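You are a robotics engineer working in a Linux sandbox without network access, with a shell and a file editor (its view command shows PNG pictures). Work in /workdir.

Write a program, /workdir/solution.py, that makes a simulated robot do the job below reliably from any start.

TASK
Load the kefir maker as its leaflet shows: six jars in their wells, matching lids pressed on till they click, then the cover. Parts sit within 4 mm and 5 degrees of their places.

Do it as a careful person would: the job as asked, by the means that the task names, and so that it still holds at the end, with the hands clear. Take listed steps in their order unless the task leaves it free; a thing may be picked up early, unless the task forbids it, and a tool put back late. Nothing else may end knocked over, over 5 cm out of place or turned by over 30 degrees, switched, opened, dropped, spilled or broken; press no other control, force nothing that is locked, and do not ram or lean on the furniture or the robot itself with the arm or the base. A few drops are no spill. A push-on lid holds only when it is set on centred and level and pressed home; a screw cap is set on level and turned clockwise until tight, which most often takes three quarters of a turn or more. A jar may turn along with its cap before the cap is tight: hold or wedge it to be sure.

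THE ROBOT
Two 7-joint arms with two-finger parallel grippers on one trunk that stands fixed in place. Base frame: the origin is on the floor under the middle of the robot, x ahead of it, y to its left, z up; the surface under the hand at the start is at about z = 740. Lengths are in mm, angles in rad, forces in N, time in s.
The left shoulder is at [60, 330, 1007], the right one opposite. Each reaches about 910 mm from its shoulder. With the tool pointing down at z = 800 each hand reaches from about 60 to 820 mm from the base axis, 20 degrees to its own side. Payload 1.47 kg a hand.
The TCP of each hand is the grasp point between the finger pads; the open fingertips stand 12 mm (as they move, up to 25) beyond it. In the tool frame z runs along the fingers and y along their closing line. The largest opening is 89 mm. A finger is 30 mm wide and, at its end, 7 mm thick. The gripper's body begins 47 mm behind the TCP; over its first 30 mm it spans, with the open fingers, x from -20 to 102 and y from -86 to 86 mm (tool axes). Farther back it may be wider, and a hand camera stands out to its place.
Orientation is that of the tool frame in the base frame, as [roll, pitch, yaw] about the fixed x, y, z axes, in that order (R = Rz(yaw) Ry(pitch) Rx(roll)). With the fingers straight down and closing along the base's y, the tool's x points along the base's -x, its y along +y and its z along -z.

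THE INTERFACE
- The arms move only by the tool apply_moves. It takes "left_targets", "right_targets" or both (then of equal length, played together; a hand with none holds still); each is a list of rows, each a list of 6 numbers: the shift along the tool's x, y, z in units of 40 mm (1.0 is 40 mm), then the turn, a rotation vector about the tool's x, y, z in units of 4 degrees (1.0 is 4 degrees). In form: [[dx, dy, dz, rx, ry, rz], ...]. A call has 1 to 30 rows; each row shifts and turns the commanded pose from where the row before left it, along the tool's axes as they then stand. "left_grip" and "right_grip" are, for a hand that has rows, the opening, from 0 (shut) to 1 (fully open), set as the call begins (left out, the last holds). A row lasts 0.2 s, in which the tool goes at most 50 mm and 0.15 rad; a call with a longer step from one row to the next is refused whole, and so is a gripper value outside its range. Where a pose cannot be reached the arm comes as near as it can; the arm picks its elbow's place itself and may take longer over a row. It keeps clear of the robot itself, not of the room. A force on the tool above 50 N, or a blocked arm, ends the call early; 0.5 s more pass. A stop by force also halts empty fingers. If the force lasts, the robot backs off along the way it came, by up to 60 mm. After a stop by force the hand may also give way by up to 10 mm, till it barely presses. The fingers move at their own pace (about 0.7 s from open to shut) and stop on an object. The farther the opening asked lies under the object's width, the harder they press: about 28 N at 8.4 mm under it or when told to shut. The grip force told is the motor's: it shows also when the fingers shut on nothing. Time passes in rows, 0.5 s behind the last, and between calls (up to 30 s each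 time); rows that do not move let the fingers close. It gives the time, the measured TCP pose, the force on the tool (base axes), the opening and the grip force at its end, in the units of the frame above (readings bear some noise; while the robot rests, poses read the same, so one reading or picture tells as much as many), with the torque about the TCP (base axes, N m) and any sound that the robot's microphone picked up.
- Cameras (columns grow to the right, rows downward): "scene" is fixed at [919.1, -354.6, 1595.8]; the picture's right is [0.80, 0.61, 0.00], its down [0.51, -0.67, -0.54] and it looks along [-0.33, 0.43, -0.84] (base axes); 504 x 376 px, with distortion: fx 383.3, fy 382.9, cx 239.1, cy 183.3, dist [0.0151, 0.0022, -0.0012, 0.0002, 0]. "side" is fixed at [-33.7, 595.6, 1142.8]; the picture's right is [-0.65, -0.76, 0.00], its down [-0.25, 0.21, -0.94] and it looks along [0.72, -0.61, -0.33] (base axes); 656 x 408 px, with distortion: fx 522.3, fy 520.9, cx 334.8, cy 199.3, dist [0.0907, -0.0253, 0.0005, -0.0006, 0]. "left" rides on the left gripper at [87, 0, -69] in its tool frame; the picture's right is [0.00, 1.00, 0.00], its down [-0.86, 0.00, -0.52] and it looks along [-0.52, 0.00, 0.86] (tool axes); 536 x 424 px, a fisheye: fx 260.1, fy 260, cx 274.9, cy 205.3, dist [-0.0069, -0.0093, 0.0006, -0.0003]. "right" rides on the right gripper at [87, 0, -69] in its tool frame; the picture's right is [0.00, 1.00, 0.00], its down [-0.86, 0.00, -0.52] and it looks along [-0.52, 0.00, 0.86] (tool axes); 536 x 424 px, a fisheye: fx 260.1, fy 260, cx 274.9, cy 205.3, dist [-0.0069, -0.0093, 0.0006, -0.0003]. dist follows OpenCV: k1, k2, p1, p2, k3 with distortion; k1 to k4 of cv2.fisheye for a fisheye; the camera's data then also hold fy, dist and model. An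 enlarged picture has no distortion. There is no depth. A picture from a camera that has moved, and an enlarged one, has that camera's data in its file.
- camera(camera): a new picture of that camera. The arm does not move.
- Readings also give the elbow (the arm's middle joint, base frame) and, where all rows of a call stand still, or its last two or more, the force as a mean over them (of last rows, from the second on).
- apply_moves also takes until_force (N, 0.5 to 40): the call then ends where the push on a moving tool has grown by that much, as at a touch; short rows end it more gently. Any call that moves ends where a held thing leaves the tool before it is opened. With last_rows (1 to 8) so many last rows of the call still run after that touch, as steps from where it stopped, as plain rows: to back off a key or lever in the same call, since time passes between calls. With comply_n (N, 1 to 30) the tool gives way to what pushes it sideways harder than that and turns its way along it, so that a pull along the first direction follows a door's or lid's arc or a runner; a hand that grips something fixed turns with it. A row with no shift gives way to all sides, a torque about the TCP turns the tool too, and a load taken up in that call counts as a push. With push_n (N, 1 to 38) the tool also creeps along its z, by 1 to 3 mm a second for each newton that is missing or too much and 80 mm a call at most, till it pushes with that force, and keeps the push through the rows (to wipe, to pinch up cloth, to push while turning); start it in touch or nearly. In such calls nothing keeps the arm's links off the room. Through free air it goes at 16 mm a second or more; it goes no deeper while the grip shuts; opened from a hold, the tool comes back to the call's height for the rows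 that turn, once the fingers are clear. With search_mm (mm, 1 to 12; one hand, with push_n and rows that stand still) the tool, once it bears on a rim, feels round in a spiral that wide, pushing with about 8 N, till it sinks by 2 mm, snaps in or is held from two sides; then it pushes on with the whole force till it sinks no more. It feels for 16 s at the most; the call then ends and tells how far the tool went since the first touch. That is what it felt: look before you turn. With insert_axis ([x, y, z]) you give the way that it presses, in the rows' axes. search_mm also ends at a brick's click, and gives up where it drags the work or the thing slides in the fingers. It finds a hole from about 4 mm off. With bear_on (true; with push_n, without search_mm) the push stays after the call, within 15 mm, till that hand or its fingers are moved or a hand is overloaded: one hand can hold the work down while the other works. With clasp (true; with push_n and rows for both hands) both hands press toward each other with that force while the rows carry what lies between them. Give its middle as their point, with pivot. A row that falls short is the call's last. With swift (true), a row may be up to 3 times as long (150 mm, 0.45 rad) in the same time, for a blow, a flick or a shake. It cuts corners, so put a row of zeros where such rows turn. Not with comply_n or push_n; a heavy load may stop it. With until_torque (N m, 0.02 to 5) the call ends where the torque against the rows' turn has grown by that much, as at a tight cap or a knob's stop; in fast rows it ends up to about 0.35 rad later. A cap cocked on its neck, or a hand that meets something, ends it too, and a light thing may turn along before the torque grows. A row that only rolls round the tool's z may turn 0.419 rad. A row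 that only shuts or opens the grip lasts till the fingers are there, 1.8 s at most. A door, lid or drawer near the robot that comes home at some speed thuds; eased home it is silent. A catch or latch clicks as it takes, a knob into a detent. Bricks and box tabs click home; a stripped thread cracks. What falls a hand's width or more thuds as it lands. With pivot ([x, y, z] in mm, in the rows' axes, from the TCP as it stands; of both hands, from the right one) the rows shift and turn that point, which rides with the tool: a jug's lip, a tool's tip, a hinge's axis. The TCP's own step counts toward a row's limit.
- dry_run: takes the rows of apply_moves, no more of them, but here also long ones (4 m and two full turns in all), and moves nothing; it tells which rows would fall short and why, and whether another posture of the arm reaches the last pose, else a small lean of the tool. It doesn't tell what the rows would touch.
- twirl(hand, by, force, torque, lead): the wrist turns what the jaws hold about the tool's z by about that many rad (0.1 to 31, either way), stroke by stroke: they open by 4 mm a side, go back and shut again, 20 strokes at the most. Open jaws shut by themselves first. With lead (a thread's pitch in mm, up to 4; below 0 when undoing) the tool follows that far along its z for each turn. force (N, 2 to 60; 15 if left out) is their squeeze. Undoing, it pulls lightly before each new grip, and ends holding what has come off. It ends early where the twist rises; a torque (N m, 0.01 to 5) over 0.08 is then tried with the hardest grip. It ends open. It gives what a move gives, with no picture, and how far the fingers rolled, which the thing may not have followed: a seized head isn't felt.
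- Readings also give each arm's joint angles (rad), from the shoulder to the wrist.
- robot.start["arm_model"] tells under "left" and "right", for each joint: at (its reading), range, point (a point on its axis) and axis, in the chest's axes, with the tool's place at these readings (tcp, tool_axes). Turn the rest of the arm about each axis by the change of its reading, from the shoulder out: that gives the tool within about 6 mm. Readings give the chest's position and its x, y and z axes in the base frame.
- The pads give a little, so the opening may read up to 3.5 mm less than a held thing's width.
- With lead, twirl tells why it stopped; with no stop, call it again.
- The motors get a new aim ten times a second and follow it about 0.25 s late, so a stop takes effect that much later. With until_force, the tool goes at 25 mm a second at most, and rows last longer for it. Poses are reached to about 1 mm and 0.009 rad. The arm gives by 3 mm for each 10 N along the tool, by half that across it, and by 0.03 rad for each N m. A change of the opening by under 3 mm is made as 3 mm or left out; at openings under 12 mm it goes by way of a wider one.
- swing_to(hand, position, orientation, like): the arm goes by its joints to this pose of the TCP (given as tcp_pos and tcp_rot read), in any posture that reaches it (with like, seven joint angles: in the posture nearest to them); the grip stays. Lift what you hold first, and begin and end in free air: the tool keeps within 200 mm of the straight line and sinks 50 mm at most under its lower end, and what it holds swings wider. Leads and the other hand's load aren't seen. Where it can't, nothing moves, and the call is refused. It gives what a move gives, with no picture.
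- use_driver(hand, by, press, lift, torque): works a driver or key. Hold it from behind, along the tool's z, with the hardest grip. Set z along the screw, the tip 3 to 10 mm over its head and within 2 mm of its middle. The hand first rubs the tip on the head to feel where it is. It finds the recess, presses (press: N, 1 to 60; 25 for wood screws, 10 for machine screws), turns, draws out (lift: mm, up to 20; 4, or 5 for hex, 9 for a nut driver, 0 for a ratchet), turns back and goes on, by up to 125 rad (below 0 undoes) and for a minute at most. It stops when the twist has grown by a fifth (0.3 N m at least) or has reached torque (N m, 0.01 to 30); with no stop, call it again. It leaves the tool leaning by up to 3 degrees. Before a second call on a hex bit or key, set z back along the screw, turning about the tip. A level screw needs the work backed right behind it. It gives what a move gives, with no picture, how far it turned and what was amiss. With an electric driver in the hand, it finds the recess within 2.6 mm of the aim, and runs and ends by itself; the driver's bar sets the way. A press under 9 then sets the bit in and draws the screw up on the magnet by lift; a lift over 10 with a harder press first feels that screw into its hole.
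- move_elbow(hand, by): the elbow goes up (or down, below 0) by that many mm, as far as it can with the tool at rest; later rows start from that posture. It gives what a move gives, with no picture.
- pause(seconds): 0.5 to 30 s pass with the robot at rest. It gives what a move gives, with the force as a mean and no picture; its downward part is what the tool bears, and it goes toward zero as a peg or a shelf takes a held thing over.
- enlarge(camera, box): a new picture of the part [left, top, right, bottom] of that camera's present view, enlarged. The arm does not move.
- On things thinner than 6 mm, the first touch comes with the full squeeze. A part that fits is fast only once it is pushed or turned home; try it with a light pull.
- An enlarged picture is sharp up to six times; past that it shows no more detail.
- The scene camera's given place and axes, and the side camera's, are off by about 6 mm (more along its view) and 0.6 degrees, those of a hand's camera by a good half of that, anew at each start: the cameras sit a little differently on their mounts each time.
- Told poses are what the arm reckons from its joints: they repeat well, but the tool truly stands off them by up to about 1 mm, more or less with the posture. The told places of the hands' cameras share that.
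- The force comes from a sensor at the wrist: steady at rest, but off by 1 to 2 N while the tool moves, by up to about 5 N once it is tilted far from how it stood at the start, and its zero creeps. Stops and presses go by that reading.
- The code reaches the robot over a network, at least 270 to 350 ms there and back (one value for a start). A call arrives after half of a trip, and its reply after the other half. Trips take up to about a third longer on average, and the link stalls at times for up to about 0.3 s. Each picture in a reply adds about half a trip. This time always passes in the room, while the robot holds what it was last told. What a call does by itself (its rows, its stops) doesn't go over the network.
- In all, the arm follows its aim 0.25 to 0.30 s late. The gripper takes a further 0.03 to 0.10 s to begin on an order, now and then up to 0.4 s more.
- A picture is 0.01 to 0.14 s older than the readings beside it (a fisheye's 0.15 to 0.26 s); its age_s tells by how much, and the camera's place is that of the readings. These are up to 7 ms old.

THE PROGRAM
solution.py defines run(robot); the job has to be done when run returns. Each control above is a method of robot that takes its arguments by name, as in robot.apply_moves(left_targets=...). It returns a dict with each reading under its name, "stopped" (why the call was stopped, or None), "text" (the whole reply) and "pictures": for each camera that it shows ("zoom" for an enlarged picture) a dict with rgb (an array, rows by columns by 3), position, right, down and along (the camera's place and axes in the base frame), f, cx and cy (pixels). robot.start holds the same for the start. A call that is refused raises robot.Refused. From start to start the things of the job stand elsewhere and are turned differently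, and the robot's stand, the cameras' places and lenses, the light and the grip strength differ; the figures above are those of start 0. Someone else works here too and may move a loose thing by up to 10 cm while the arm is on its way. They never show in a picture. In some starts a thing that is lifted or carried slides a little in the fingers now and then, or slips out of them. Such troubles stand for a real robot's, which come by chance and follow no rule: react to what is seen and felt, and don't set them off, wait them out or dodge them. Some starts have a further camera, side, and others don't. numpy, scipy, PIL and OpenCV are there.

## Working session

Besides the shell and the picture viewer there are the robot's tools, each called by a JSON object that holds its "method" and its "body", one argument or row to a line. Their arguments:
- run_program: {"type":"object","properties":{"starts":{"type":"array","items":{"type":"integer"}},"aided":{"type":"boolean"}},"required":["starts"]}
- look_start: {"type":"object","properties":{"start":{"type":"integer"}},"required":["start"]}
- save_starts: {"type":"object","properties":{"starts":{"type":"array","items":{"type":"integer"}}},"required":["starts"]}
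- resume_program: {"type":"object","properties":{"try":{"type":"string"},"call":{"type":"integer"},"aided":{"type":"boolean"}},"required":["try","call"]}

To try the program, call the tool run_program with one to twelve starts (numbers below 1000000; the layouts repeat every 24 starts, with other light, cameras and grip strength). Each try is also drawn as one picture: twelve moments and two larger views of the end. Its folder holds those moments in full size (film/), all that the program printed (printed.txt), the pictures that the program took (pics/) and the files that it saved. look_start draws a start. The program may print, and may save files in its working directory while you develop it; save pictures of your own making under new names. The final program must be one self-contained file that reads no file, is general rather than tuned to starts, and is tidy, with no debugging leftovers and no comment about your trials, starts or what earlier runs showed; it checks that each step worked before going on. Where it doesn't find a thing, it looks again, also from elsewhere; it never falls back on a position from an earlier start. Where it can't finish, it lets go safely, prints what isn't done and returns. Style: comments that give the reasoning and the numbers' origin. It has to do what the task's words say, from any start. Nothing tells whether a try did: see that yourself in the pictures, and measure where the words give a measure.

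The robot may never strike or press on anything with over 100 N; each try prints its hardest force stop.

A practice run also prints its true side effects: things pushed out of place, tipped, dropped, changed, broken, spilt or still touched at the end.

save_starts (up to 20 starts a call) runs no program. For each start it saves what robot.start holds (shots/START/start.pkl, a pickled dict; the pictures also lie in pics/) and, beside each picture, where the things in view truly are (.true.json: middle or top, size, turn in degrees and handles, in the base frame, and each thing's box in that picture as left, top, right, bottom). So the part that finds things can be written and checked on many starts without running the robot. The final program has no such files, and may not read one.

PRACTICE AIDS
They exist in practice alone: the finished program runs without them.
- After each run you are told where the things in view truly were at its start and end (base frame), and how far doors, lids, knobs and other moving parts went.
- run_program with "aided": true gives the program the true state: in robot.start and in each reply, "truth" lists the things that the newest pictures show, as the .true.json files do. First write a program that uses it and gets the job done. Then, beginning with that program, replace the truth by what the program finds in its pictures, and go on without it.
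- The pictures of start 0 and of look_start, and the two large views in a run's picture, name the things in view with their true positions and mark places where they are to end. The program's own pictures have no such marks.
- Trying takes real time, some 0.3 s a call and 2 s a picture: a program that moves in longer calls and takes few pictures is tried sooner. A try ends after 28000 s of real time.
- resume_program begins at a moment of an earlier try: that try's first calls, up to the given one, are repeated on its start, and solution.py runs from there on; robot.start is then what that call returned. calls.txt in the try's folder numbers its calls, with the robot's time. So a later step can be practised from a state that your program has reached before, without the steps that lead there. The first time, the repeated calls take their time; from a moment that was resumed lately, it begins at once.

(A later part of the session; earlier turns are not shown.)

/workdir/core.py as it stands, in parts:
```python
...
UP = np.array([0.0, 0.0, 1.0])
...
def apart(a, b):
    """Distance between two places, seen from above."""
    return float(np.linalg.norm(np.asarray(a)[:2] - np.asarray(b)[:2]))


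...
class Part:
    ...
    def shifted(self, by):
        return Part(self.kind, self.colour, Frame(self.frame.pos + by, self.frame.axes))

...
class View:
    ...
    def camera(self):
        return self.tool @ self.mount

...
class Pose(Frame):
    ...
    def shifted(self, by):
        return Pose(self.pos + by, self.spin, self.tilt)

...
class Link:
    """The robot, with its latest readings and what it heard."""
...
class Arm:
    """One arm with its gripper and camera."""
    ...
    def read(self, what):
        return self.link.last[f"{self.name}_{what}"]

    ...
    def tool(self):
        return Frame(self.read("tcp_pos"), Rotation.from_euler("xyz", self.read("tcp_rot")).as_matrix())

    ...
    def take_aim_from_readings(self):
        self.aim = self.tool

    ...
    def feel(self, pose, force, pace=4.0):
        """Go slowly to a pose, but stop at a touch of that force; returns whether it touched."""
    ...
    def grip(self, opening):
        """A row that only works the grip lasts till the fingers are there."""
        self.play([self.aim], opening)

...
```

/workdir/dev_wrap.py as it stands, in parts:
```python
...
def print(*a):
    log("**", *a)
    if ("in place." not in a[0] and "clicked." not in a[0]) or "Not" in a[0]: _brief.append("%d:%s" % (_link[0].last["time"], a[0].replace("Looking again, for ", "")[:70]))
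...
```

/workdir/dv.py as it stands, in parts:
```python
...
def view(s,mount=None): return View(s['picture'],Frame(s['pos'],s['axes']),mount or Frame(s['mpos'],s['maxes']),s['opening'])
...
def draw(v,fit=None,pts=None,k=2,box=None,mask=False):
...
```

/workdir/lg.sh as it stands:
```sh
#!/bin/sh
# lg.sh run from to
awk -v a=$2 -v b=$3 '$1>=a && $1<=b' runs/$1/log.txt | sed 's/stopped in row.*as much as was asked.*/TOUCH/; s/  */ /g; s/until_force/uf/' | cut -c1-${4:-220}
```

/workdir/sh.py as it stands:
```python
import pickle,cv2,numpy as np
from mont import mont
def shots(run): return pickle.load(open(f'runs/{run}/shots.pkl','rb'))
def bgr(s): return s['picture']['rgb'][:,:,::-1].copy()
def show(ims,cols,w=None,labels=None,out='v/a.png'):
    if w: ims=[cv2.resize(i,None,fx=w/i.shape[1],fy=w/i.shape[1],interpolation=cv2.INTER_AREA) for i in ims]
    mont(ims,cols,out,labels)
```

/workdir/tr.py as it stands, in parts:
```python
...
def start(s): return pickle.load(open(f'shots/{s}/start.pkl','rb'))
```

{"method": "run_program", "body": {
  "starts": [26,29,33],
  "aided": true
}}

```text
start 26: the program ran to its end; ended at 460 s after 213 calls; force stops 0; side effects: none; picture: runs/015_start26/film.png
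truly, at the start (base frame, mm): kefir maker middle [554.0, -46.0, 767.0], turned -89.0 degrees; kefir maker cover middle [740.0, 155.0, 782.0], turned -90.0 degrees; cherry kefir jar middle [410.0, -165.0, 775.0], turned 170.0 degrees; cherry kefir jar middle [689.0, -237.0, 775.0], turned -148.0 degrees; plain kefir jar middle [538.0, -232.0, 775.0], turned -99.0 degrees; plain kefir jar middle [783.0, -145.0, 775.0], turned -158.0 degrees; apricot kefir jar middle [692.0, -338.0, 775.0], turned 155.0 degrees; apricot kefir jar middle [402.0, -261.0, 775.0], turned 68.0 degrees; kefir jar lid middle [606.0, 166.0, 747.0], turned 86.0 degrees; kefir jar lid middle [526.0, 261.0, 747.0], turned 88.0 degrees; kefir jar lid middle [461.0, 143.0, 747.0], turned -7.0 degrees; kefir jar lid middle [602.0, 268.0, 747.0], turned 90.0 degrees; kefir jar lid middle [779.0, -62.0, 747.0], turned -167.0 degrees; kefir jar lid middle [381.0, 247.0, 747.0], turned -59.0 degrees; corner post middle [460.0, -412.0, 797.0], turned -90.0 degrees; corner post middle [460.0, -454.0, 797.0], turned -90.0 degrees
truly, at the end (base frame, mm): kefir maker middle [554.0, -46.0, 767.0], turned -89.0 degrees; kefir maker cover middle [740.0, 155.0, 782.0], turned -90.0 degrees; cherry kefir jar middle [445.0, -207.0, 775.0], turned 169.0 degrees; cherry kefir jar middle [684.0, -257.0, 766.0], turned -155.0 degrees; plain kefir jar middle [527.0, -93.0, 830.0], turned -100.0 degrees; plain kefir jar middle [816.0, -82.0, 766.0], turned 160.0 degrees; apricot kefir jar middle [637.0, -309.0, 766.0], turned -141.0 degrees; apricot kefir jar middle [518.0, -148.0, 830.0], turned 68.0 degrees; kefir jar lid middle [606.0, 166.0, 747.0], turned 86.0 degrees; kefir jar lid middle [526.0, 261.0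, 747.0], turned 88.0 degrees; kefir jar lid middle [461.0, 143.0, 747.0], turned -7.0 degrees; kefir jar lid middle [602.0, 268.0, 747.0], turned 90.0 degrees; kefir jar lid middle [721.0, -8.0, 747.0], turned -176.0 degrees; kefir jar lid middle [381.0, 247.0, 747.0], turned -59.0 degrees; corner post middle [460.0, -454.0, 797.0], turned -90.0 degrees; corner post middle [460.0, -412.0, 797.0], turned -90.0 degrees
jar (90, -1.0) | jar (0, 55.0) | jar (90, -11.0) | jar (0, 55.0) | jar (0, 0.0) | jar (90, -8.0) | 460:Not in place: pink jar, pink jar, white jar, white jar, yellow jar, ye

start 29: the program ran to its end; ended at 513 s after 240 calls; force stops 0; side effects: none; picture: runs/015_start29/film.png
truly, at the start (base frame, mm): kefir maker middle [564.0, -134.0, 767.0], turned -99.0 degrees; kefir maker cover middle [787.0, 127.0, 782.0], turned -88.0 degrees; cherry kefir jar middle [536.0, -327.0, 775.0], turned -30.0 degrees; cherry kefir jar middle [762.0, -319.0, 775.0], turned 61.0 degrees; plain kefir jar middle [731.0, -209.0, 775.0], turned 43.0 degrees; plain kefir jar middle [829.0, -155.0, 775.0], turned -36.0 degrees; apricot kefir jar middle [625.0, -339.0, 775.0], turned 105.0 degrees; apricot kefir jar middle [724.0, -82.0, 775.0], turned -74.0 degrees; kefir jar lid middle [450.0, 197.0, 747.0], turned 19.0 degrees; kefir jar lid middle [559.0, 197.0, 747.0], turned 83.0 degrees; kefir jar lid middle [580.0, 105.0, 747.0], turned 91.0 degrees; kefir jar lid middle [639.0, 194.0, 747.0], turned 91.0 degrees; kefir jar lid middle [476.0, 107.0, 747.0], turned 173.0 degrees; kefir jar lid middle [652.0, 62.0, 747.0], turned 90.0 degrees; corner post middle [510.0, -462.0, 797.0], turned -90.0 degrees; corner post middle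 [510.0, -504.0, 797.0], turned -90.0 degrees
truly, at the end (base frame, mm): kefir maker middle [564.0, -134.0, 767.0], turned -99.0 degrees; kefir maker cover middle [787.0, 127.0, 782.0], turned -88.0 degrees; cherry kefir jar middle [610.0, -69.0, 793.0], turned -30.0 degrees; cherry kefir jar middle [595.0, -220.0, 815.0], turned 91.0 degrees; plain kefir jar middle [754.0, -212.0, 766.0], turned 87.0 degrees; plain kefir jar middle [510.0, -143.0, 830.0], turned -35.0 degrees; apricot kefir jar middle [516.0, -219.0, 830.0], turned 101.0 degrees; apricot kefir jar middle [775.0, -142.0, 775.0], turned -114.0 degrees; kefir jar lid middle [610.0, -69.0, 825.0], turned 19.0 degrees; kefir jar lid middle [559.0, 197.0, 747.0], turned 83.0 degrees; kefir jar lid middle [580.0, 105.0, 747.0], turned 91.0 degrees; kefir jar lid middle [639.0, 194.0, 747.0], turned 91.0 degrees; kefir jar lid middle [476.0, 107.0, 747.0], turned 173.0 degrees; kefir jar lid middle [652.0, 62.0, 747.0], turned 90.0 degrees; corner post middle [510.0, -462.0, 797.0], turned -90.0 degrees; corner post middle [510.0, -504.0, 797.0], turned -90.0 degrees
jar (0, 55.0) | jar (90, -11.0) | jar (0, 55.0) | jar (0, 55.0) | jar (0, 0.0) | jar (0, 55.0) | 512:Not in place: pink jar, white jar, white jar, yellow jar, yellow jar,

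start 33: the program ran to its end; ended at 495 s after 237 calls; force stops 0; side effects: none; picture: runs/015_start33/film.png
truly, at the start (base frame, mm): kefir maker middle [540.0, -21.0, 767.0], turned -90.0 degrees; kefir maker cover middle [740.0, 205.0, 782.0], turned -90.0 degrees; cherry kefir jar middle [543.0, -211.0, 775.0], turned 0.0 degrees; cherry kefir jar middle [875.0, -237.0, 775.0], turned 28.0 degrees; plain kefir jar middle [453.0, -250.0, 775.0], turned -99.0 degrees; plain kefir jar middle [686.0, -189.0, 775.0], turned 28.0 degrees; apricot kefir jar middle [796.0, 0.0, 775.0], turned -86.0 degrees; apricot kefir jar middle [726.0, -280.0, 775.0], turned -82.0 degrees; kefir jar lid middle [427.0, 190.0, 747.0], turned 175.0 degrees; kefir jar lid middle [432.0, 292.0, 747.0], turned -98.0 degrees; kefir jar lid middle [400.0, 68.0, 747.0], turned 96.0 degrees; kefir jar lid middle [570.0, 319.0, 747.0], turned -176.0 degrees; kefir jar lid middle [510.0, 196.0, 747.0], turned 97.0 degrees; kefir jar lid middle [593.0, 178.0, 747.0], turned -96.0 degrees; corner post middle [460.0, -362.0, 797.0], turned -90.0 degrees; corner post middle [460.0, -404.0, 797.0], turned -90.0 degrees
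truly, at the end (base frame, mm): kefir maker middle [540.0, -21.0, 767.0], turned -90.0 degrees; kefir maker cover middle [740.0, 205.0, 782.0], turned -90.0 degrees; cherry kefir jar middle [472.0, -172.0, 766.0], turned 90.0 degrees; cherry kefir jar middle [733.0, -144.0, 766.0], turned 60.0 degrees; plain kefir jar middle [508.0, -9.0, 815.0], turned -51.0 degrees; plain kefir jar middle [689.0, -192.0, 775.0], turned 25.0 degrees; apricot kefir jar middle [308.0, 30.0, 766.0], turned -123.0 degrees; apricot kefir jar middle [504.0, -91.0, 793.0], turned -65.0 degrees; kefir jar lid middle [427.0, 190.0, 747.0], turned 175.0 degrees; kefir jar lid middle [432.0, 292.0, 747.0], turned -98.0 degrees; kefir jar lid middle [400.0, 68.0, 747.0], turned 96.0 degrees; kefir jar lid middle [570.0, 319.0, 747.0], turned -176.0 degrees; kefir jar lid middle [510.0, 196.0, 747.0], turned 97.0 degrees; kefir jar lid middle [593.0, 178.0, 747.0], turned -96.0 degrees; corner post middle [460.0, -446.0, 797.0], turned -90.0 degrees; corner post middle [460.0, -488.0, 797.0], turned -90.0 degrees
jar (0, 0.0) | jar (90, 0.0) | jar (90, -11.0) | jar (0, 0.0) | jar (0, 55.0) | jar (0, 0.0) | jar (0, 18.0) | jar (90, -10.0) | 495:Not in place: pink jar, pink jar, white jar, white jar, yellow jar, ye
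```

```bash
cd /workdir; (cat core.py dev_wrap.py; sed 's/@MODE@/lid/' dev_drop.py) > solution.py
```

```text
(no output)
```

{"method": "run_program", "body": {
  "starts": [25,28,31],
  "aided": true
}}

```text
start 25: the program ran to its end; ended at 603 s after 278 calls; force stops 0; side effects: none; picture: runs/016_start25/film.png
truly, at the start (base frame, mm): kefir maker middle [457.0, 58.0, 767.0], turned -151.0 degrees; kefir maker cover middle [785.0, 202.0, 782.0], turned -91.0 degrees; cherry kefir jar middle [672.0, -86.0, 775.0], turned 62.0 degrees; cherry kefir jar middle [826.0, -342.0, 775.0], turned 87.0 degrees; plain kefir jar middle [448.0, -280.0, 775.0], turned -111.0 degrees; plain kefir jar middle [501.0, -188.0, 775.0], turned -13.0 degrees; apricot kefir jar middle [755.0, -178.0, 775.0], turned -22.0 degrees; apricot kefir jar middle [608.0, -219.0, 775.0], turned 0.0 degrees; kefir jar lid middle [635.0, 259.0, 747.0], turned 110.0 degrees; kefir jar lid middle [540.0, 327.0, 747.0], turned 8.0 degrees; kefir jar lid middle [741.0, 19.0, 747.0], turned 115.0 degrees; kefir jar lid middle [627.0, 350.0, 747.0], turned 169.0 degrees; kefir jar lid middle [445.0, 275.0, 747.0], turned -4.0 degrees; kefir jar lid middle [655.0, 51.0, 747.0], turned -175.0 degrees; corner post middle [510.0, -362.0, 797.0], turned -90.0 degrees; corner post middle [510.0, -404.0, 797.0], turned -90.0 degrees
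truly, at the end (base frame, mm): kefir maker middle [457.0, 58.0, 767.0], turned -151.0 degrees; kefir maker cover middle [785.0, 202.0, 782.0], turned -91.0 degrees; cherry kefir jar middle [537.0, 62.0, 793.0], turned 61.0 degrees; cherry kefir jar middle [503.0, 124.0, 793.0], turned 87.0 degrees; plain kefir jar middle [439.0, 90.0, 793.0], turned -112.0 degrees; plain kefir jar middle [474.0, 27.0, 793.0], turned -13.0 degrees; apricot kefir jar middle [377.0, 55.0, 793.0], turned 39.0 degrees; apricot kefir jar middle [412.0, -7.0, 793.0], turned 0.0 degrees; kefir jar lid middle [477.0, 203.0, 747.0], turned 92.0 degrees; kefir jar lid middle [491.0, 84.0, 819.0], turned -26.0 degrees; kefir jar lid middle [474.0, 27.0, 825.0], turned 177.0 degrees; kefir jar lid middle [597.0, 295.0, 747.0], turned 163.0 degrees; kefir jar lid middle [353.0, 214.0, 747.0], turned 57.0 degrees; kefir jar lid middle [416.0, 45.0, 820.0], turned -35.0 degrees; corner post middle [510.0, -446.0, 797.0], turned -90.0 degrees; corner post middle [510.0, -488.0, 797.0], turned -90.0 degrees
lid (180, 0.0) | lid (135, 51.0) | lid (132, 51.0) | lid (180, 0.0) | 603:Not in place: pink lid, pink lid, white lid, yellow lid, yellow lid, g

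start 28: the program ran to its end; ended at 595 s after 273 calls; force stops 0; side effects: none; picture: runs/016_start28/film.png
truly, at the start (base frame, mm): kefir maker middle [496.0, -2.0, 767.0], turned 179.0 degrees; kefir maker cover middle [841.0, 208.0, 782.0], turned -91.0 degrees; cherry kefir jar middle [593.0, -183.0, 775.0], turned -71.0 degrees; cherry kefir jar middle [717.0, -52.0, 775.0], turned -138.0 degrees; plain kefir jar middle [702.0, -255.0, 775.0], turned 60.0 degrees; plain kefir jar middle [805.0, -160.0, 775.0], turned -4.0 degrees; apricot kefir jar middle [591.0, -283.0, 775.0], turned 39.0 degrees; apricot kefir jar middle [846.0, -336.0, 775.0], turned -149.0 degrees; kefir jar lid middle [511.0, 265.0, 747.0], turned 82.0 degrees; kefir jar lid middle [601.0, 265.0, 747.0], turned 100.0 degrees; kefir jar lid middle [620.0, 167.0, 747.0], turned 85.0 degrees; kefir jar lid middle [689.0, 268.0, 747.0], turned 67.0 degrees; kefir jar lid middle [523.0, 167.0, 747.0], turned 136.0 degrees; kefir jar lid middle [831.0, -68.0, 747.0], turned 150.0 degrees; corner post middle [560.0, -362.0, 797.0], turned -90.0 degrees; corner post middle [560.0, -404.0, 797.0], turned -90.0 degrees
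truly, at the end (base frame, mm): kefir maker middle [496.0, -2.0, 767.0], turned 179.0 degrees; kefir maker cover middle [841.0, 208.0, 782.0], turned -91.0 degrees; cherry kefir jar middle [567.0, -39.0, 793.0], turned -71.0 degrees; cherry kefir jar middle [568.0, 33.0, 793.0], turned -116.0 degrees; plain kefir jar middle [495.0, -38.0, 793.0], turned 59.0 degrees; plain kefir jar middle [496.0, 34.0, 793.0], turned -41.0 degrees; apricot kefir jar middle [422.0, -37.0, 793.0], turned 31.0 degrees; apricot kefir jar middle [425.0, 36.0, 793.0], turned -179.0 degrees; kefir jar lid middle [513.0, 13.0, 820.0], turned 70.0 degrees; kefir jar lid middle [571.0, 140.0, 747.0], turned -88.0 degrees; kefir jar lid middle [621.0, 168.0, 747.0], turned 85.0 degrees; kefir jar lid middle [689.0, 268.0, 747.0], turned 67.0 degrees; kefir jar lid middle [169.0, -126.0, 53.0], turned 84.0 degrees; kefir jar lid middle [423.0, 4.0, 822.0], turned 176.0 degrees; corner post middle [560.0, -446.0, 797.0], turned -90.0 degrees; corner post middle [560.0, -488.0, 797.0], turned -90.0 degrees
lid (0, 0.0) | lid (51, 46.0) | lid (180, 0.0) | lid (0, 0.0) | lid (180, -694.0) | lid (102, 49.0) | 595:Not in place: pink lid, pink lid, white lid, white lid, yellow lid, ye

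start 31: the program ran to its end; ended at 531 s after 255 calls; force stops 0; side effects: none; picture: runs/016_start31/film.png
truly, at the start (base frame, mm): kefir maker middle [681.0, -76.0, 767.0], turned -179.0 degrees; kefir maker cover middle [796.0, 153.0, 782.0], turned -90.0 degrees; cherry kefir jar middle [399.0, -147.0, 775.0], turned 173.0 degrees; cherry kefir jar middle [453.0, -49.0, 775.0], turned -79.0 degrees; plain kefir jar middle [688.0, -237.0, 775.0], turned 36.0 degrees; plain kefir jar middle [836.0, -255.0, 775.0], turned -118.0 degrees; apricot kefir jar middle [499.0, -229.0, 775.0], turned -45.0 degrees; apricot kefir jar middle [858.0, -343.0, 775.0], turned 134.0 degrees; kefir jar lid middle [658.0, 141.0, 747.0], turned 75.0 degrees; kefir jar lid middle [484.0, 254.0, 747.0], turned -158.0 degrees; kefir jar lid middle [415.0, 167.0, 747.0], turned 13.0 degrees; kefir jar lid middle [659.0, 243.0, 747.0], turned 109.0 degrees; kefir jar lid middle [558.0, 169.0, 747.0], turned 95.0 degrees; kefir jar lid middle [439.0, 61.0, 747.0], turned 41.0 degrees; corner post middle [510.0, -412.0, 797.0], turned -90.0 degrees; corner post middle [510.0, -454.0, 797.0], turned -90.0 degrees
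truly, at the end (base frame, mm): kefir maker middle [681.0, -76.0, 767.0], turned -179.0 degrees; kefir maker cover middle [796.0, 153.0, 782.0], turned -90.0 degrees; cherry kefir jar middle [753.0, -38.0, 793.0], turned 173.0 degrees; cherry kefir jar middle [753.0, -110.0, 793.0], turned -79.0 degrees; plain kefir jar middle [683.0, -111.0, 793.0], turned 36.0 degrees; plain kefir jar middle [682.0, -40.0, 793.0], turned -142.0 degrees; apricot kefir jar middle [499.0, -286.0, 775.0], turned -45.0 degrees; apricot kefir jar middle [858.0, -343.0, 775.0], turned 134.0 degrees; kefir jar lid middle [752.0, -201.0, 747.0], turned 21.0 degrees; kefir jar lid middle [753.0, -38.0, 825.0], turned -166.0 degrees; kefir jar lid middle [683.0, -111.0, 825.0], turned 33.0 degrees; kefir jar lid middle [682.0, -40.0, 825.0], turned 2.0 degrees; kefir jar lid middle [558.0, 169.0, 747.0], turned 95.0 degrees; kefir jar lid middle [439.0, 61.0, 747.0], turned 41.0 degrees; corner post middle [510.0, -454.0, 797.0], turned -90.0 degrees; corner post middle [510.0, -412.0, 797.0], turned -90.0 degrees
lid (180, 0.0) | lid (0, 0.0) | lid (0, 0.0) | lid (0, 0.0) | lid (0, 0.0) | lid (0, 0.0) | lid (0, 0.0) | 531:Not in place: yellow jar, yellow jar, pink lid, yellow lid, yellow lid
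```

```bash
cd /workdir; (cat core.py dev_wrap.py; sed 's/@MODE@/cover/' dev_drop.py) > solution.py
```

```text
(no output)
```

{"method": "run_program", "body": {
  "starts": [27,30,32,34],
  "aided": true
}}

```text
start 27: the program ran to its end; ended at 546 s after 260 calls; force stops 0; side effects: none; picture: runs/017_start27/film.png
truly, at the start (base frame, mm): kefir maker middle [464.0, -48.0, 767.0], turned 1.0 degrees; kefir maker cover middle [738.0, 161.0, 782.0], turned -88.0 degrees; cherry kefir jar middle [624.0, -270.0, 775.0], turned -117.0 degrees; cherry kefir jar middle [641.0, -180.0, 775.0], turned 177.0 degrees; plain kefir jar middle [722.0, -152.0, 775.0], turned 57.0 degrees; plain kefir jar middle [644.0, -51.0, 775.0], turned 47.0 degrees; apricot kefir jar middle [741.0, -281.0, 775.0], turned -170.0 degrees; apricot kefir jar middle [419.0, -300.0, 775.0], turned -164.0 degrees; kefir jar lid middle [753.0, -28.0, 747.0], turned 143.0 degrees; kefir jar lid middle [346.0, 219.0, 747.0], turned 51.0 degrees; kefir jar lid middle [407.0, 108.0, 747.0], turned 105.0 degrees; kefir jar lid middle [515.0, 228.0, 747.0], turned -135.0 degrees; kefir jar lid middle [520.0, 96.0, 747.0], turned -119.0 degrees; kefir jar lid middle [602.0, 112.0, 747.0], turned 90.0 degrees; corner post middle [460.0, -412.0, 797.0], turned -90.0 degrees; corner post middle [460.0, -454.0, 797.0], turned -90.0 degrees
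truly, at the end (base frame, mm): kefir maker middle [465.0, -48.0, 767.0], turned 1.0 degrees; kefir maker cover middle [467.0, -39.0, 834.0], turned -175.0 degrees; cherry kefir jar middle [536.0, -10.0, 793.0], turned -117.0 degrees; cherry kefir jar middle [536.0, -82.0, 793.0], turned 177.0 degrees; plain kefir jar middle [463.0, -12.0, 793.0], turned 72.0 degrees; plain kefir jar middle [465.0, -85.0, 793.0], turned 47.0 degrees; apricot kefir jar middle [391.0, -13.0, 793.0], turned -132.0 degrees; apricot kefir jar middle [393.0, -86.0, 793.0], turned -156.0 degrees; kefir jar lid middle [536.0, -10.0, 825.0], turned 150.0 degrees; kefir jar lid middle [536.0, -82.0, 825.0], turned 51.0 degrees; kefir jar lid middle [465.0, -85.0, 825.0], turned 98.0 degrees; kefir jar lid middle [463.0, -12.0, 825.0], turned -144.0 degrees; kefir jar lid middle [393.0, -86.0, 825.0], turned -134.0 degrees; kefir jar lid middle [391.0, -13.0, 825.0], turned 105.0 degrees; corner post middle [460.0, -454.0, 797.0], turned -90.0 degrees; corner post middle [460.0, -412.0, 797.0], turned -90.0 degrees
cover (3, 46.0) | 546:Not in place: green cover

start 30: the program ran to its end; ended at 580 s after 274 calls; force stops 0; side effects: none; picture: runs/017_start30/film.png
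truly, at the start (base frame, mm): kefir maker middle [642.0, -8.0, 767.0], turned -89.0 degrees; kefir maker cover middle [831.0, 228.0, 782.0], turned -91.0 degrees; cherry kefir jar middle [470.0, -117.0, 775.0], turned -51.0 degrees; cherry kefir jar middle [875.0, -140.0, 775.0], turned 143.0 degrees; plain kefir jar middle [531.0, -229.0, 775.0], turned 113.0 degrees; plain kefir jar middle [847.0, 19.0, 775.0], turned 119.0 degrees; apricot kefir jar middle [630.0, -203.0, 775.0], turned -35.0 degrees; apricot kefir jar middle [744.0, -196.0, 775.0], turned 46.0 degrees; kefir jar lid middle [651.0, 239.0, 747.0], turned 102.0 degrees; kefir jar lid middle [624.0, 316.0, 747.0], turned 95.0 degrees; kefir jar lid middle [481.0, 79.0, 747.0], turned -175.0 degrees; kefir jar lid middle [702.0, 318.0, 747.0], turned 90.0 degrees; kefir jar lid middle [428.0, 210.0, 747.0], turned 61.0 degrees; kefir jar lid middle [702.0, 162.0, 747.0], turned 90.0 degrees; corner post middle [560.0, -362.0, 797.0], turned -90.0 degrees
truly, at the end (base frame, mm): kefir maker middle [642.0, -8.0, 767.0], turned -89.0 degrees; kefir maker cover middle [813.0, 193.0, 804.0], turned -88.0 degrees; cherry kefir jar middle [676.0, 65.0, 793.0], turned -51.0 degrees; cherry kefir jar middle [605.0, 64.0, 793.0], turned 142.0 degrees; plain kefir jar middle [678.0, -8.0, 793.0], turned 109.0 degrees; plain kefir jar middle [606.0, -8.0, 793.0], turned 142.0 degrees; apricot kefir jar middle [679.0, -80.0, 793.0], turned -35.0 degrees; apricot kefir jar middle [607.0, -81.0, 793.0], turned 53.0 degrees; kefir jar lid middle [676.0, 65.0, 825.0], turned 117.0 degrees; kefir jar lid middle [605.0, 64.0, 825.0], turned 94.0 degrees; kefir jar lid middle [679.0, -7.0, 826.0], turned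 -176.0 degrees; kefir jar lid middle [606.0, -8.0, 825.0], turned 87.0 degrees; kefir jar lid middle [679.0, -80.0, 825.0], turned 59.0 degrees; kefir jar lid middle [670.0, 152.0, 747.0], turned 91.0 degrees; corner post middle [560.0, -446.0, 797.0], turned -90.0 degrees; corner post middle [560.0, -488.0, 797.0], turned -90.0 degrees
cover (0, 0.0) | cover (0, 0.0) | cover (17, 0.0) | 580:Not in place: white lid, yellow lid, green cover

start 32: the program ran to its end; ended at 542 s after 258 calls; force stops 0; side effects: none; picture: runs/017_start32/film.png
truly, at the start (base frame, mm): kefir maker middle [535.0, -24.0, 767.0], turned -92.0 degrees; kefir maker cover middle [740.0, 205.0, 782.0], turned -90.0 degrees; cherry kefir jar middle [840.0, -276.0, 775.0], turned 69.0 degrees; cherry kefir jar middle [718.0, -243.0, 775.0], turned -57.0 degrees; plain kefir jar middle [557.0, -265.0, 775.0], turned -99.0 degrees; plain kefir jar middle [796.0, -151.0, 775.0], turned -9.0 degrees; apricot kefir jar middle [760.0, -55.0, 775.0], turned 47.0 degrees; apricot kefir jar middle [688.0, 38.0, 775.0], turned 94.0 degrees; kefir jar lid middle [343.0, 265.0, 747.0], turned 155.0 degrees; kefir jar lid middle [497.0, 254.0, 747.0], turned 88.0 degrees; kefir jar lid middle [460.0, 163.0, 747.0], turned 153.0 degrees; kefir jar lid middle [575.0, 315.0, 747.0], turned 99.0 degrees; kefir jar lid middle [596.0, 239.0, 747.0], turned -90.0 degrees; kefir jar lid middle [605.0, 158.0, 747.0], turned 95.0 degrees; corner post middle [460.0, -362.0, 797.0], turned -90.0 degrees; corner post middle [460.0, -404.0, 797.0], turned -90.0 degrees
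truly, at the end (base frame, mm): kefir maker middle [535.0, -24.0, 767.0], turned -92.0 degrees; kefir maker cover middle [639.0, 14.0, 821.0], turned -70.0 degrees; cherry kefir jar middle [502.0, 50.0, 793.0], turned 69.0 degrees; cherry kefir jar middle [573.0, 46.0, 793.0], turned -58.0 degrees; plain kefir jar middle [571.0, -26.0, 793.0], turned -99.0 degrees; plain kefir jar middle [500.0, -24.0, 793.0], turned 28.0 degrees; apricot kefir jar middle [497.0, -95.0, 793.0], turned 70.0 degrees; apricot kefir jar middle [568.0, -98.0, 793.0], turned 94.0 degrees; kefir jar lid middle [502.0, 50.0, 825.0], turned 154.0 degrees; kefir jar lid middle [573.0, 46.0, 825.0], turned 88.0 degrees; kefir jar lid middle [571.0, -26.0, 825.0], turned 146.0 degrees; kefir jar lid middle [500.0, -24.0, 825.0], turned 128.0 degrees; kefir jar lid middle [568.0, -98.0, 825.0], turned -97.0 degrees; kefir jar lid middle [497.0, -95.0, 825.0], turned 80.0 degrees; corner post middle [460.0, -446.0, 797.0], turned -90.0 degrees; corner post middle [460.0, -488.0, 797.0], turned -90.0 degrees
cover (35, 0.0) | 542:Not in place: green cover

start 34: the program ran to its end; ended at 487 s after 233 calls; force stops 0; side effects: none; picture: runs/017_start34/film.png
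truly, at the start (base frame, mm): kefir maker middle [506.0, -55.0, 767.0], turned -92.0 degrees; kefir maker cover middle [740.0, 155.0, 782.0], turned -90.0 degrees; cherry kefir jar middle [733.0, -134.0, 775.0], turned -109.0 degrees; cherry kefir jar middle [591.0, -313.0, 775.0], turned -90.0 degrees; plain kefir jar middle [347.0, -248.0, 775.0], turned 151.0 degrees; plain kefir jar middle [603.0, -226.0, 775.0], turned -96.0 degrees; apricot kefir jar middle [789.0, -52.0, 775.0], turned 166.0 degrees; apricot kefir jar middle [878.0, -282.0, 775.0], turned -159.0 degrees; kefir jar lid middle [553.0, 140.0, 747.0], turned 97.0 degrees; kefir jar lid middle [455.0, 260.0, 747.0], turned 173.0 degrees; kefir jar lid middle [497.0, -272.0, 747.0], turned 166.0 degrees; kefir jar lid middle [589.0, 244.0, 747.0], turned 86.0 degrees; kefir jar lid middle [430.0, 137.0, 747.0], turned 4.0 degrees; kefir jar lid middle [654.0, -35.0, 747.0], turned -113.0 degrees; corner post middle [460.0, -412.0, 797.0], turned -90.0 degrees; corner post middle [460.0, -454.0, 797.0], turned -90.0 degrees
truly, at the end (base frame, mm): kefir maker middle [506.0, -55.0, 767.0], turned -92.0 degrees; kefir maker cover middle [592.0, 20.0, 830.0], turned -87.0 degrees; cherry kefir jar middle [472.0, 18.0, 793.0], turned -109.0 degrees; cherry kefir jar middle [544.0, 15.0, 793.0], turned -90.0 degrees; plain kefir jar middle [542.0, -57.0, 793.0], turned 152.0 degrees; plain kefir jar middle [471.0, -54.0, 793.0], turned -88.0 degrees; apricot kefir jar middle [539.0, -129.0, 793.0], turned -149.0 degrees; apricot kefir jar middle [878.0, -282.0, 775.0], turned -159.0 degrees; kefir jar lid middle [544.0, 15.0, 825.0], turned 97.0 degrees; kefir jar lid middle [472.0, 18.0,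 825.0], turned -157.0 degrees; kefir jar lid middle [471.0, -54.0, 825.0], turned 166.0 degrees; kefir jar lid middle [542.0, -57.0, 825.0], turned 87.0 degrees; kefir jar lid middle [539.0, -129.0, 825.0], turned -4.0 degrees; kefir jar lid middle [654.0, -35.0, 747.0], turned -113.0 degrees; corner post middle [460.0, -454.0, 797.0], turned -90.0 degrees; corner post middle [460.0, -412.0, 797.0], turned -90.0 degrees
cover (21, 0.0) | 486:Not in place: yellow jar, yellow lid, green cover
```

```bash
cd /workdir; for r in runs/01[567]*; do echo $r; grep -h "DROP\|trouble" $r/log.txt | sed 's/  */ /g' | cut -c1-190; done
```

```text
runs/015_start26
 101.8 DROP pink jar 11 19 [ 624.4 -144.5 912.6] ([684.0, -257.0, 766.0], 90, [739.0, 793.0])
 159.8 trouble the fingers met something on their way to the pink jar
 183.1 DROP white jar 13 13 [528.4 -92.3 912.7] ([527.0, -93.0, 830.0], 0, [795.0, 866.0])
 250.3 DROP white jar 6 20 [ 783. -145. 916.7] ([816.0, -82.0, 766.0], 90, [729.0, 802.0])
 321.4 DROP yellow jar 14 14 [ 520.5 -146.2 912.3] ([518.0, -148.0, 830.0], 0, [795.0, 866.0])
 388.0 DROP yellow jar 4 20 [ 693.5 -337.5 886. ] ([685.0, -337.0, 775.0], 0, [740.0, 811.0])
 407.4 DROP yellow jar 11 19 [ 596.6 -256.4 912.4] ([637.0, -309.0, 766.0], 90, [732.0, 800.0])
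runs/015_start29
 128.9 DROP pink jar 14 22 [ 611.7 -178.7 914.8] ([604.0, -176.0, 830.0], 0, [795.0, 866.0])
 196.2 DROP white jar 8 15 [ 702.5 -209. 914.4] ([754.0, -212.0, 766.0], 90, [729.0, 803.0])
 265.6 DROP white jar 18 21 [ 506.4 -142.7 915.1] ([510.0, -143.0, 830.0], 0, [795.0, 866.0])
 334.2 DROP yellow jar 13 14 [ 517.7 -219. 911.1] ([516.0, -219.0, 830.0], 0, [795.0, 866.0])
 401.1 DROP yellow jar 6 19 [723.4 -83.1 914.9] ([720.0, -84.0, 775.0], 0, [740.0, 811.0])
 420.6 DROP yellow jar 10 19 [ 644. -121.3 914.8] ([635.0, -122.0, 830.0], 0, [795.0, 866.0])
runs/015_start33
 98.7 DROP pink jar 9 16 [ 536.4 -158. 912.3] ([536.0, -186.0, 775.0], 0, [740.0, 811.0])
 117.9 DROP pink jar 4 14 [ 535.7 -186.9 886. ] ([472.0, -189.0, 766.0], 90, [740.0, 792.0])
 186.2 DROP pink jar 15 26 [ 671.1 -117.5 916.9] ([733.0, -144.0, 766.0], 90, [729.0, 803.0])
 252.2 DROP white jar 5 16 [ 454.9 -251.5 904.8] ([447.0, -255.0, 775.0], 0, [740.0, 811.0])
 273.1 DROP white jar 16 16 [501.5 -42.9 912.9] ([501.0, -43.0, 830.0], 0, [795.0, 866.0])
 334.0 trouble the right arm stopped: stopped in row 6 (right hand): the held thing left the tool; the commanded pose is now the measured one
 354.1 DROP yellow jar 7 18 [ 719.6 -273.6 913.2] ([712.0, -272.0, 775.0], 0, [740.0, 811.0])
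 375.2 DROP yellow jar 17 18 [505.5 -98.5 912.7] ([504.0, -91.0, 793.0], 0, [758.0, 829.0])
 445.0 DROP yellow jar 18 21 [479.5 -86.7 917.3] ([308.0, 30.0, 766.0], 90, [730.0, 802.0])
runs/016_start25
 277.5 DROP pink lid 13 17 [520.6 141.9 870.5] ([477.0, 203.0, 747.0], 180, [740.0, 755.0])
 351.9 DROP pink lid 18 18 [483.8 46.4 871.8] ([491.0, 84.0, 819.0], 135, [791.0, 848.0])
 449.3 trouble the white lid is not between the fingers
 478.3 DROP yellow lid 14 19 [453.7 26.4 870.9] ([416.0, 45.0, 820.0], 132, [791.0, 849.0])
 549.8 DROP yellow lid 13 13 [397.2 129.7 870. ] ([353.0, 214.0, 747.0], 180, [740.0, 755.0])
runs/016_start28
 281.7 DROP pink lid 6 17 [603.2 263.9 871.4] ([619.0, 284.0, 747.0], 0, [740.0, 755.0])
 304.9 DROP pink lid 16 17 [513.9 22.9 870.5] ([513.0, 13.0, 820.0], 51, [786.0, 855.0])
 379.1 DROP pink lid 14 19 [551.5 89. 870.5] ([573.0, 141.0, 747.0], 180, [740.0, 755.0])
 438.7 trouble the fingers met something on their way to the white lid
 451.3 trouble the fingers met something on their way to the white lid
 475.7 DROP yellow lid 8 16 [501.7 151.9 869.4] ([502.0, 151.0, 747.0], 0, [740.0, 755.0])
 501.0 DROP yellow lid 15 18 [395.5 -44.3 869.5] ([169.0, -126.0, 53.0], 180, [46.0, 61.0])
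 548.2 trouble the right arm fell short by 28 mm
 576.4 DROP yellow lid 21 24 [425.7 -27.8 877.2] ([423.0, 4.0, 822.0], 102, [789.0, 855.0])
 587.7 trouble the right arm fell short by 13 mm
runs/016_start31
 201.7 trouble the fingers met something on their way to the yellow jar
 207.7 trouble the yellow jar is not where it was
 233.7 DROP pink lid 16 19 [ 694.4 -120.3 875.2] ([752.0, -201.0, 747.0], 180, [740.0, 755.0])
 339.9 DROP white lid 4 22 [413.9 166. 842.8] ([414.0, 166.0, 747.0], 0, [740.0, 755.0])
 360.8 DROP white lid 8 22 [428.4 139.8 869.9] ([395.0, 145.0, 747.0], 0, [740.0, 755.0])
 382.0 DROP white lid 5 21 [395.4 145.1 861.8] ([395.0, 146.0, 747.0], 0, [740.0, 755.0])
 444.8 DROP white lid 7 16 [656.7 234. 873.3] ([664.0, 242.0, 747.0], 0, [740.0, 755.0])
 465.4 DROP white lid 8 16 [659.1 211.8 872.8] ([634.0, 188.0, 747.0], 0, [740.0, 755.0])
 487.1 DROP white lid 5 21 [634.5 187.5 864.3] ([634.0, 188.0, 747.0], 0, [740.0, 755.0])
runs/017_start27
 495.5 DROP green cover 19 20 [470.1 -40.7 938.8] ([467.0, -39.0, 834.0], 3, [786.0, 882.0])
runs/017_start30
 376.9 trouble the white lid did not click
 460.7 trouble no hand can bring a yellow lid to its place
 486.9 DROP green cover 8 18 [806. 207. 936.9] ([814.0, 198.0, 782.0], 0, [740.0, 824.0])
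 506.1 DROP green cover 6 17 [810.7 196.1 938.4] ([814.0, 199.0, 782.0], 0, [740.0, 824.0])
 524.1 DROP green cover 6 17 [810.3 195.8 937.8] ([813.0, 193.0, 804.0], 17, [740.0, 868.0])
runs/017_start32
 487.2 DROP green cover 15 19 [589.8 39.3 936.1] ([639.0, 14.0, 821.0], 35, [740.0, 903.0])
runs/017_start34
 229.8 trouble the fingers met something on their way to the yellow jar
 431.2 DROP green cover 14 19 [587.3 21.1 936.4] ([592.0, 20.0, 830.0], 21, [740.0, 920.0])
```

```bash
cd /workdir; ./lg.sh 016_start31 186 208; echo; ./lg.sh 017_start34 215 230; echo; ./lg.sh 017_start30 352 377;  ./lg.sh 017_start30 452 461; echo; ./lg.sh 016_start25 440 450
```

```text
 189.2 r {'uf': 6.0} [676.2 -35. 828.4] F [-0.5, -0.4, 0.4] op 51.5 27.7 TOUCH
 189.2 inserted [-0.5 -2.1 -0.3]
 192.5 shot 28 place
 192.5 measure [white jar[680.9 -40.1 758.3], 6.00] => white jar[681.5 -39.7 758.3]
 192.5 choose => plan 0 right yellow jar[ 498. -230. 740.] P[ 498. -230. 806.5]/15/0 -> yellow jar[ 610.2 -113.4 758. ] P[ 610.2 -113.4 824.5]/15/0
 198.0 shot 29 pick
 198.0 measure [yellow jar[ 498. -230. 740.], 12.00] => yellow jar[ 499.1 -229.9 740. ]
 201.7 r {'uf': 6.0} [ 497.9 -230.8 827.8] F [0.1, 0.1, 0.9] op 76.2 0.1 TOUCH
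 201.7 trouble the fingers met something on their way to the yellow jar
 205.0 choose => plan 1 right yellow jar[ 498. -230. 740.] P[ 498. -230. 806.5]/15/0 -> yellow jar[608.9 -41.4 758. ] P[608.9 -41.4 824.5]/15/0
 207.7 shot 30 pick
 207.7 measure [yellow jar[ 498. -230. 740.], 12.00] => None
 207.7 trouble the yellow jar is not where it was

 217.2 r {'uf': 6.0} [ 537.1 -131.6 830.1] F [-0.8, -0.3, 0.3] op 52.0 27.5 TOUCH
 217.2 inserted [0.3 0. 1.2]
 220.4 shot 32 place
 220.4 measure [yellow jar[ 538.4 -128.9 758.1], 6.00] => yellow jar[ 538.6 -129.4 758.1]
 220.4 choose => plan 54 right yellow jar[ 878. -282. 740.] P[ 871.4 -282. 810.4]/0/46 -> yellow jar[ 466.5 -126. 758. ] P[ 461.8 -130.7 828.4]/45/46
 225.4 shot 33 pick
 225.4 measure [yellow jar[ 878. -282. 740.], 12.00] => yellow jar[ 877.6 -282.2 740. ]
 229.8 r {'uf': 6.0} [ 869.9 -282.3 813.9] F [-1.5, -0.7, -0.4] op 76.0 0.1 TOUCH
 229.8 trouble the fingers met something on their way to the yellow jar

 355.4 shot 47 place
 355.4 measure_held [white lid[621.6 47. 846.2]] => white lid[621.4 47.1 846.2]
 355.4 fit_maker [F[641.5 -7.7 740. ]/-88.6, 6.00] => F[642. -7.9 740.4]/-88.6
 355.4 measure [white jar[678. -7. 758.4], 4.00] => white jar[677.9 -6.6 758.4]
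 355.4 sight [white lid[677.5 -6.8 817. ], white lid[621.4 47.1 846.2]] => white lid[677.9 -6.6 817.4]
 359.8 insert P[678.9 -4.1 844.1]/-45/10
 362.0 l {'uf': 6.0} [677.6 -6.3 845. ] F [-0.4, 0.3, 1.4] op 53.6 28.0 TOUCH
 362.0 inserted [-1.3 -2.2 0.9]
 363.3 l {'left_grip': 0.7078651685393258} [677.2 -5.3 845. ] F [-0.2, 0.3, 0.6] op 62.7 0.1 snap 
 365.4 shot 48 place
 365.4 measure [white lid[677.9 -6.6 817.4], 6.00] => white lid[678.3 -6.7 817.4]
 371.8 l {'uf': 26.0} [685.5 -13.7 860.8] F [-1.0, 0.9, 1.9] op 15.7 0.0 TOUCH
 375.0 l {'uf': 36.0} [686.2 -13.4 860.4] F [0.1, 1.5, 3.4] op 6.4 0.2 TOUCH
 376.9 trouble the white lid did not click
 452.9 shot 56 place
 452.9 measure [yellow lid[679.8 -79.7 817.2], 6.00] => yellow lid[679.4 -80.1 817.2]
 458.8 r {'uf': 26.0} [681.4 -79. 857.2] F [-0.6, -0.3, 1.4] op 16.0 0.0 snap TOUCH
 460.7 ** The yellow lid clicked.
 460.7 trouble no hand can bring a yellow lid to its place

 443.6 shot 67 pick
 443.6 measure [white lid[626. 350. 740.], 12.00] => white lid[627.3 350.1 740. ]
 449.3 l {'uf': 6.0} [625. 351.2 762.7] F [-0.3, 0.2, 0.7] op 73.7 0.1 
 449.3 shot 68 pick
 449.3 measure [white lid[627.3 350.1 740. ], 5.00] => None
 449.3 trouble the white lid is not between the fingers
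```

```bash
cd /workdir; awk '$2>354 && $2<378' runs/017_start30/calls.txt; python3 - <<'E'
from dv import *
S=shots('017_start30'); S2=shots('017_start34')
for i in (47,48,49,52,56):
    print(i,S[i]['tag'],S[i]['time'],[(t['name'][:6],t['centre'],t['tilt'],t['foot_top_z']) for t in S[i]['truth'] if apart(t['centre'],(678,-7))<10])
show([draw(view(S[47]),k=1),draw(view(S[48]),k=1),draw(view(S2[33]),k=1)],3,labels=['30:47','30:48','34:33'])
E
ls runs/017_start34/pics | head; ls runs/017_start34/film | head -20
```

```text
161 355.4 s apply_moves
162 355.8 s camera
163 358.5 s apply_moves
164 359.8 s apply_moves
165 362.0 s apply_moves
166 363.3 s apply_moves
167 365.4 s apply_moves
168 365.7 s camera
169 366.3 s dry_run
170 368.6 s apply_moves
171 371.8 s apply_moves
172 375.0 s apply_moves
173 376.9 s apply_moves
47 place 355.4 [('plain ', [678.0, -7.0, 793.0], 0, [758.0, 829.0])]
48 place 365.4 [('plain ', [678.0, -7.0, 793.0], 0, [758.0, 829.0]), ('kefir ', [678.0, -7.0, 826.0], 0, [818.0, 833.0])]
49 pick 384.1 [('plain ', [678.0, -8.0, 793.0], 0, [758.0, 829.0]), ('kefir ', [679.0, -7.0, 826.0], 0, [818.0, 833.0])]
52 place 409.5 [('plain ', [678.0, -8.0, 793.0], 0, [758.0, 829.0]), ('kefir ', [679.0, -7.0, 826.0], 0, [818.0, 833.0])]
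56 place 452.9 [('plain ', [678.0, -8.0, 793.0], 0, [758.0, 829.0]), ('kefir ', [679.0, -7.0, 826.0], 0, [818.0, 833.0])]
000_left.json
000_left.png
000_right.json
000_right.png
000_scene.json
000_scene.png
000_side.json
000_side.png
006_right.json
006_right.png
00_0s.png
01_28s.png
02_47s.png
03_72s.png
04_107s.png
05_138s.png
06_166s.png
07_213s.png
08_268s.png
09_336s.png
10_398s.png
11_487s.png
```

View /workdir/v/a.png

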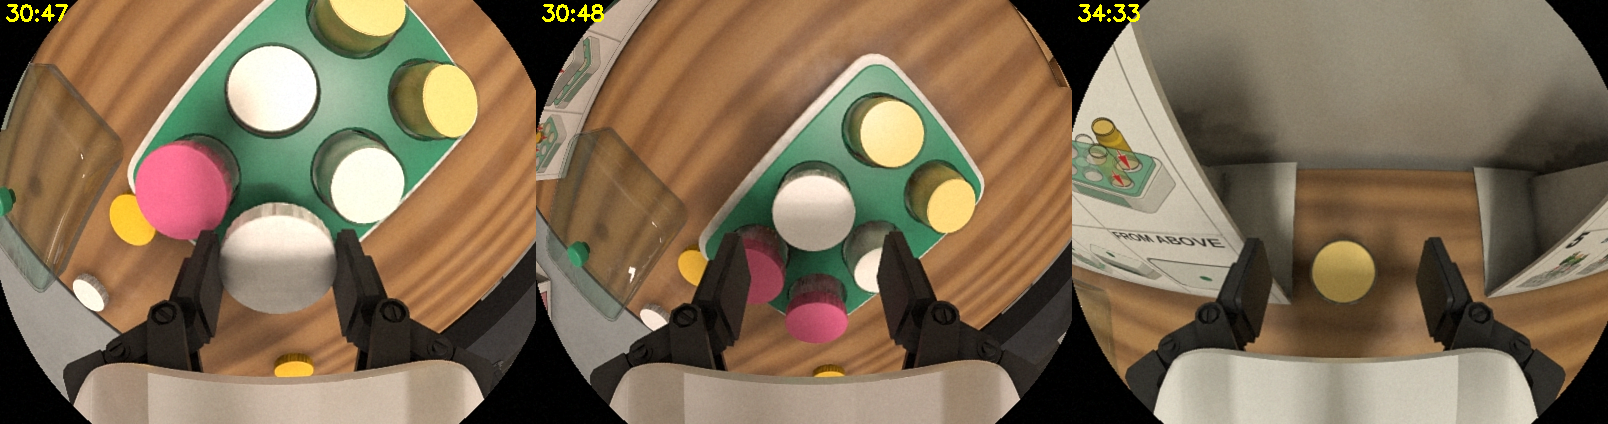

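```bash
cd /workdir; cat > dev_x.py <<'E'

def run(robot):
    print(robot.start["text"][-500:])
    link = Link(robot)
    robot.start.setdefault("pictures", {})
    a = Arm.__new__(Arm); a.link, a.name, a.side = link, "left", 1; a.shoulder = np.array([60., 330, 1007]); a.take_aim_from_readings()
    def see(tag):
        r = robot.camera(camera="scene")
        print(tag, a.tool.pos, a.read("contact_force"), link.last.get("heard"), [(t["name"][:6], t["centre"], t["foot_top_z"]) for t in r["truth"] if apart(t["centre"], (678, -7)) < 10])
    see("0")
    a.grip(0.0); see("grip")
    p = a.pose
    a.feel(p.shifted(UP * 15), 8.0, 3.0); see("up")
    a.feel(p.shifted(-UP * 10), 6.0, 3.0); see("down")
    a.grip(63.0); see("open")
E
cat core.py dev_x.py > solution.py
```

```text
(no output)
```

{"method": "resume_program", "body": {
  "try": "017_start30",
  "call": 166,
  "aided": true
}}

```text
start 30: the program ran to its end; ended at 374 s after 9 calls; force stops 0; side effects: none; picture: runs/018_start30/film.png
truly, at the start (base frame, mm): kefir maker middle [642.0, -8.0, 767.0], turned -89.0 degrees; kefir maker cover middle [831.0, 228.0, 782.0], turned -91.0 degrees; cherry kefir jar middle [470.0, -117.0, 775.0], turned -51.0 degrees; cherry kefir jar middle [875.0, -140.0, 775.0], turned 143.0 degrees; plain kefir jar middle [531.0, -229.0, 775.0], turned 113.0 degrees; plain kefir jar middle [847.0, 19.0, 775.0], turned 119.0 degrees; apricot kefir jar middle [630.0, -203.0, 775.0], turned -35.0 degrees; apricot kefir jar middle [744.0, -196.0, 775.0], turned 46.0 degrees; kefir jar lid middle [651.0, 239.0, 747.0], turned 102.0 degrees; kefir jar lid middle [624.0, 316.0, 747.0], turned 95.0 degrees; kefir jar lid middle [481.0, 79.0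, 747.0], turned -175.0 degrees; kefir jar lid middle [702.0, 318.0, 747.0], turned 90.0 degrees; kefir jar lid middle [428.0, 210.0, 747.0], turned 61.0 degrees; kefir jar lid middle [702.0, 162.0, 747.0], turned 90.0 degrees; corner post middle [560.0, -362.0, 797.0], turned -90.0 degrees
truly, at the end (base frame, mm): kefir maker middle [642.0, -8.0, 767.0], turned -89.0 degrees; kefir maker cover middle [831.0, 228.0, 782.0], turned -91.0 degrees; cherry kefir jar middle [676.0, 65.0, 793.0], turned -51.0 degrees; cherry kefir jar middle [604.0, 64.0, 793.0], turned 142.0 degrees; plain kefir jar middle [678.0, -7.0, 793.0], turned 109.0 degrees; plain kefir jar middle [605.0, -8.0, 793.0], turned 142.0 degrees; apricot kefir jar middle [679.0, -80.0, 793.0], turned -35.0 degrees; apricot kefir jar middle [607.0, -81.0, 793.0], turned 53.0 degrees; kefir jar lid middle [676.0, 65.0, 825.0], turned 117.0 degrees; kefir jar lid middle [604.0, 64.0, 825.0], turned 94.0 degrees; kefir jar lid middle [679.0, -7.0, 826.0], turned -176.0 degrees; kefir jar lid middle [702.0, 318.0, 747.0], turned 90.0 degrees; kefir jar lid middle [428.0, 210.0, 747.0], turned 61.0 degrees; kefir jar lid middle [702.0, 162.0, 747.0], turned 90.0 degrees; corner post middle [560.0, -446.0, 797.0], turned -90.0 degrees; corner post middle [560.0, -488.0, 797.0], turned -90.0 degrees
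00.7, -450.4, 1050.5]
right_tcp_rot: [3.141, -0.297, 0.298]
right_contact_force: [-0.1, 0.3, -0.1]
right_mean force: [-0.05, 0.28, -0.26]
right_moment: [-0.04, -0.05, -0.06]
right_opening: 62.1
right_grasp_force: 0.1
right_joint angles: [-0.946, -0.637, 0.374, 2.386, 0.487, 1.21, -1.059]
right_elbow: [-2.9, -209.1, 1271.9]
left joints allow a turn about the tool's z of: [3.142, -3.665]
chest position: [0.0, -0.1, 1007.1]
chest axes: [[1.0, 0.0, 0.0], [0.0, 1.0, 0.0], [0.0, 0.0, 1.0]]
heard: snap
0 [677.2  -5.3 845.2] [-0.2, 0.3, 0.6] snap [('plain ', [678.0, -7.0, 793.0], [758.0, 829.0]), ('kefir ', [678.0, -7.0, 826.0], [818.0, 833.0])]
grip [676.9  -5.7 845.3] [-0.4, 0.2, 0.6] None [('plain ', [678.0, -7.0, 793.0], [758.0, 829.0]), ('kefir ', [678.0, -7.0, 826.0], [818.0, 833.0])]
up [677.4  -4.8 859.6] [0.0, 0.2, -2.2] None [('plain ', [678.0, -7.0, 808.0], [773.0, 844.0]), ('kefir ', [679.0, -7.0, 840.0], [833.0, 848.0])]
down [677.5  -5.4 845.3] [-0.1, 0.4, -1.0] None [('plain ', [678.0, -7.0, 794.0], [758.0, 829.0]), ('kefir ', [679.0, -7.0, 826.0], [818.0, 833.0])]
open [677.7  -5.5 845.6] [-0.1, 0.2, 0.6] None [('plain ', [678.0, -7.0, 793.0], [758.0, 829.0]), ('kefir ', [679.0, -7.0, 826.0], [818.0, 833.0])]
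```

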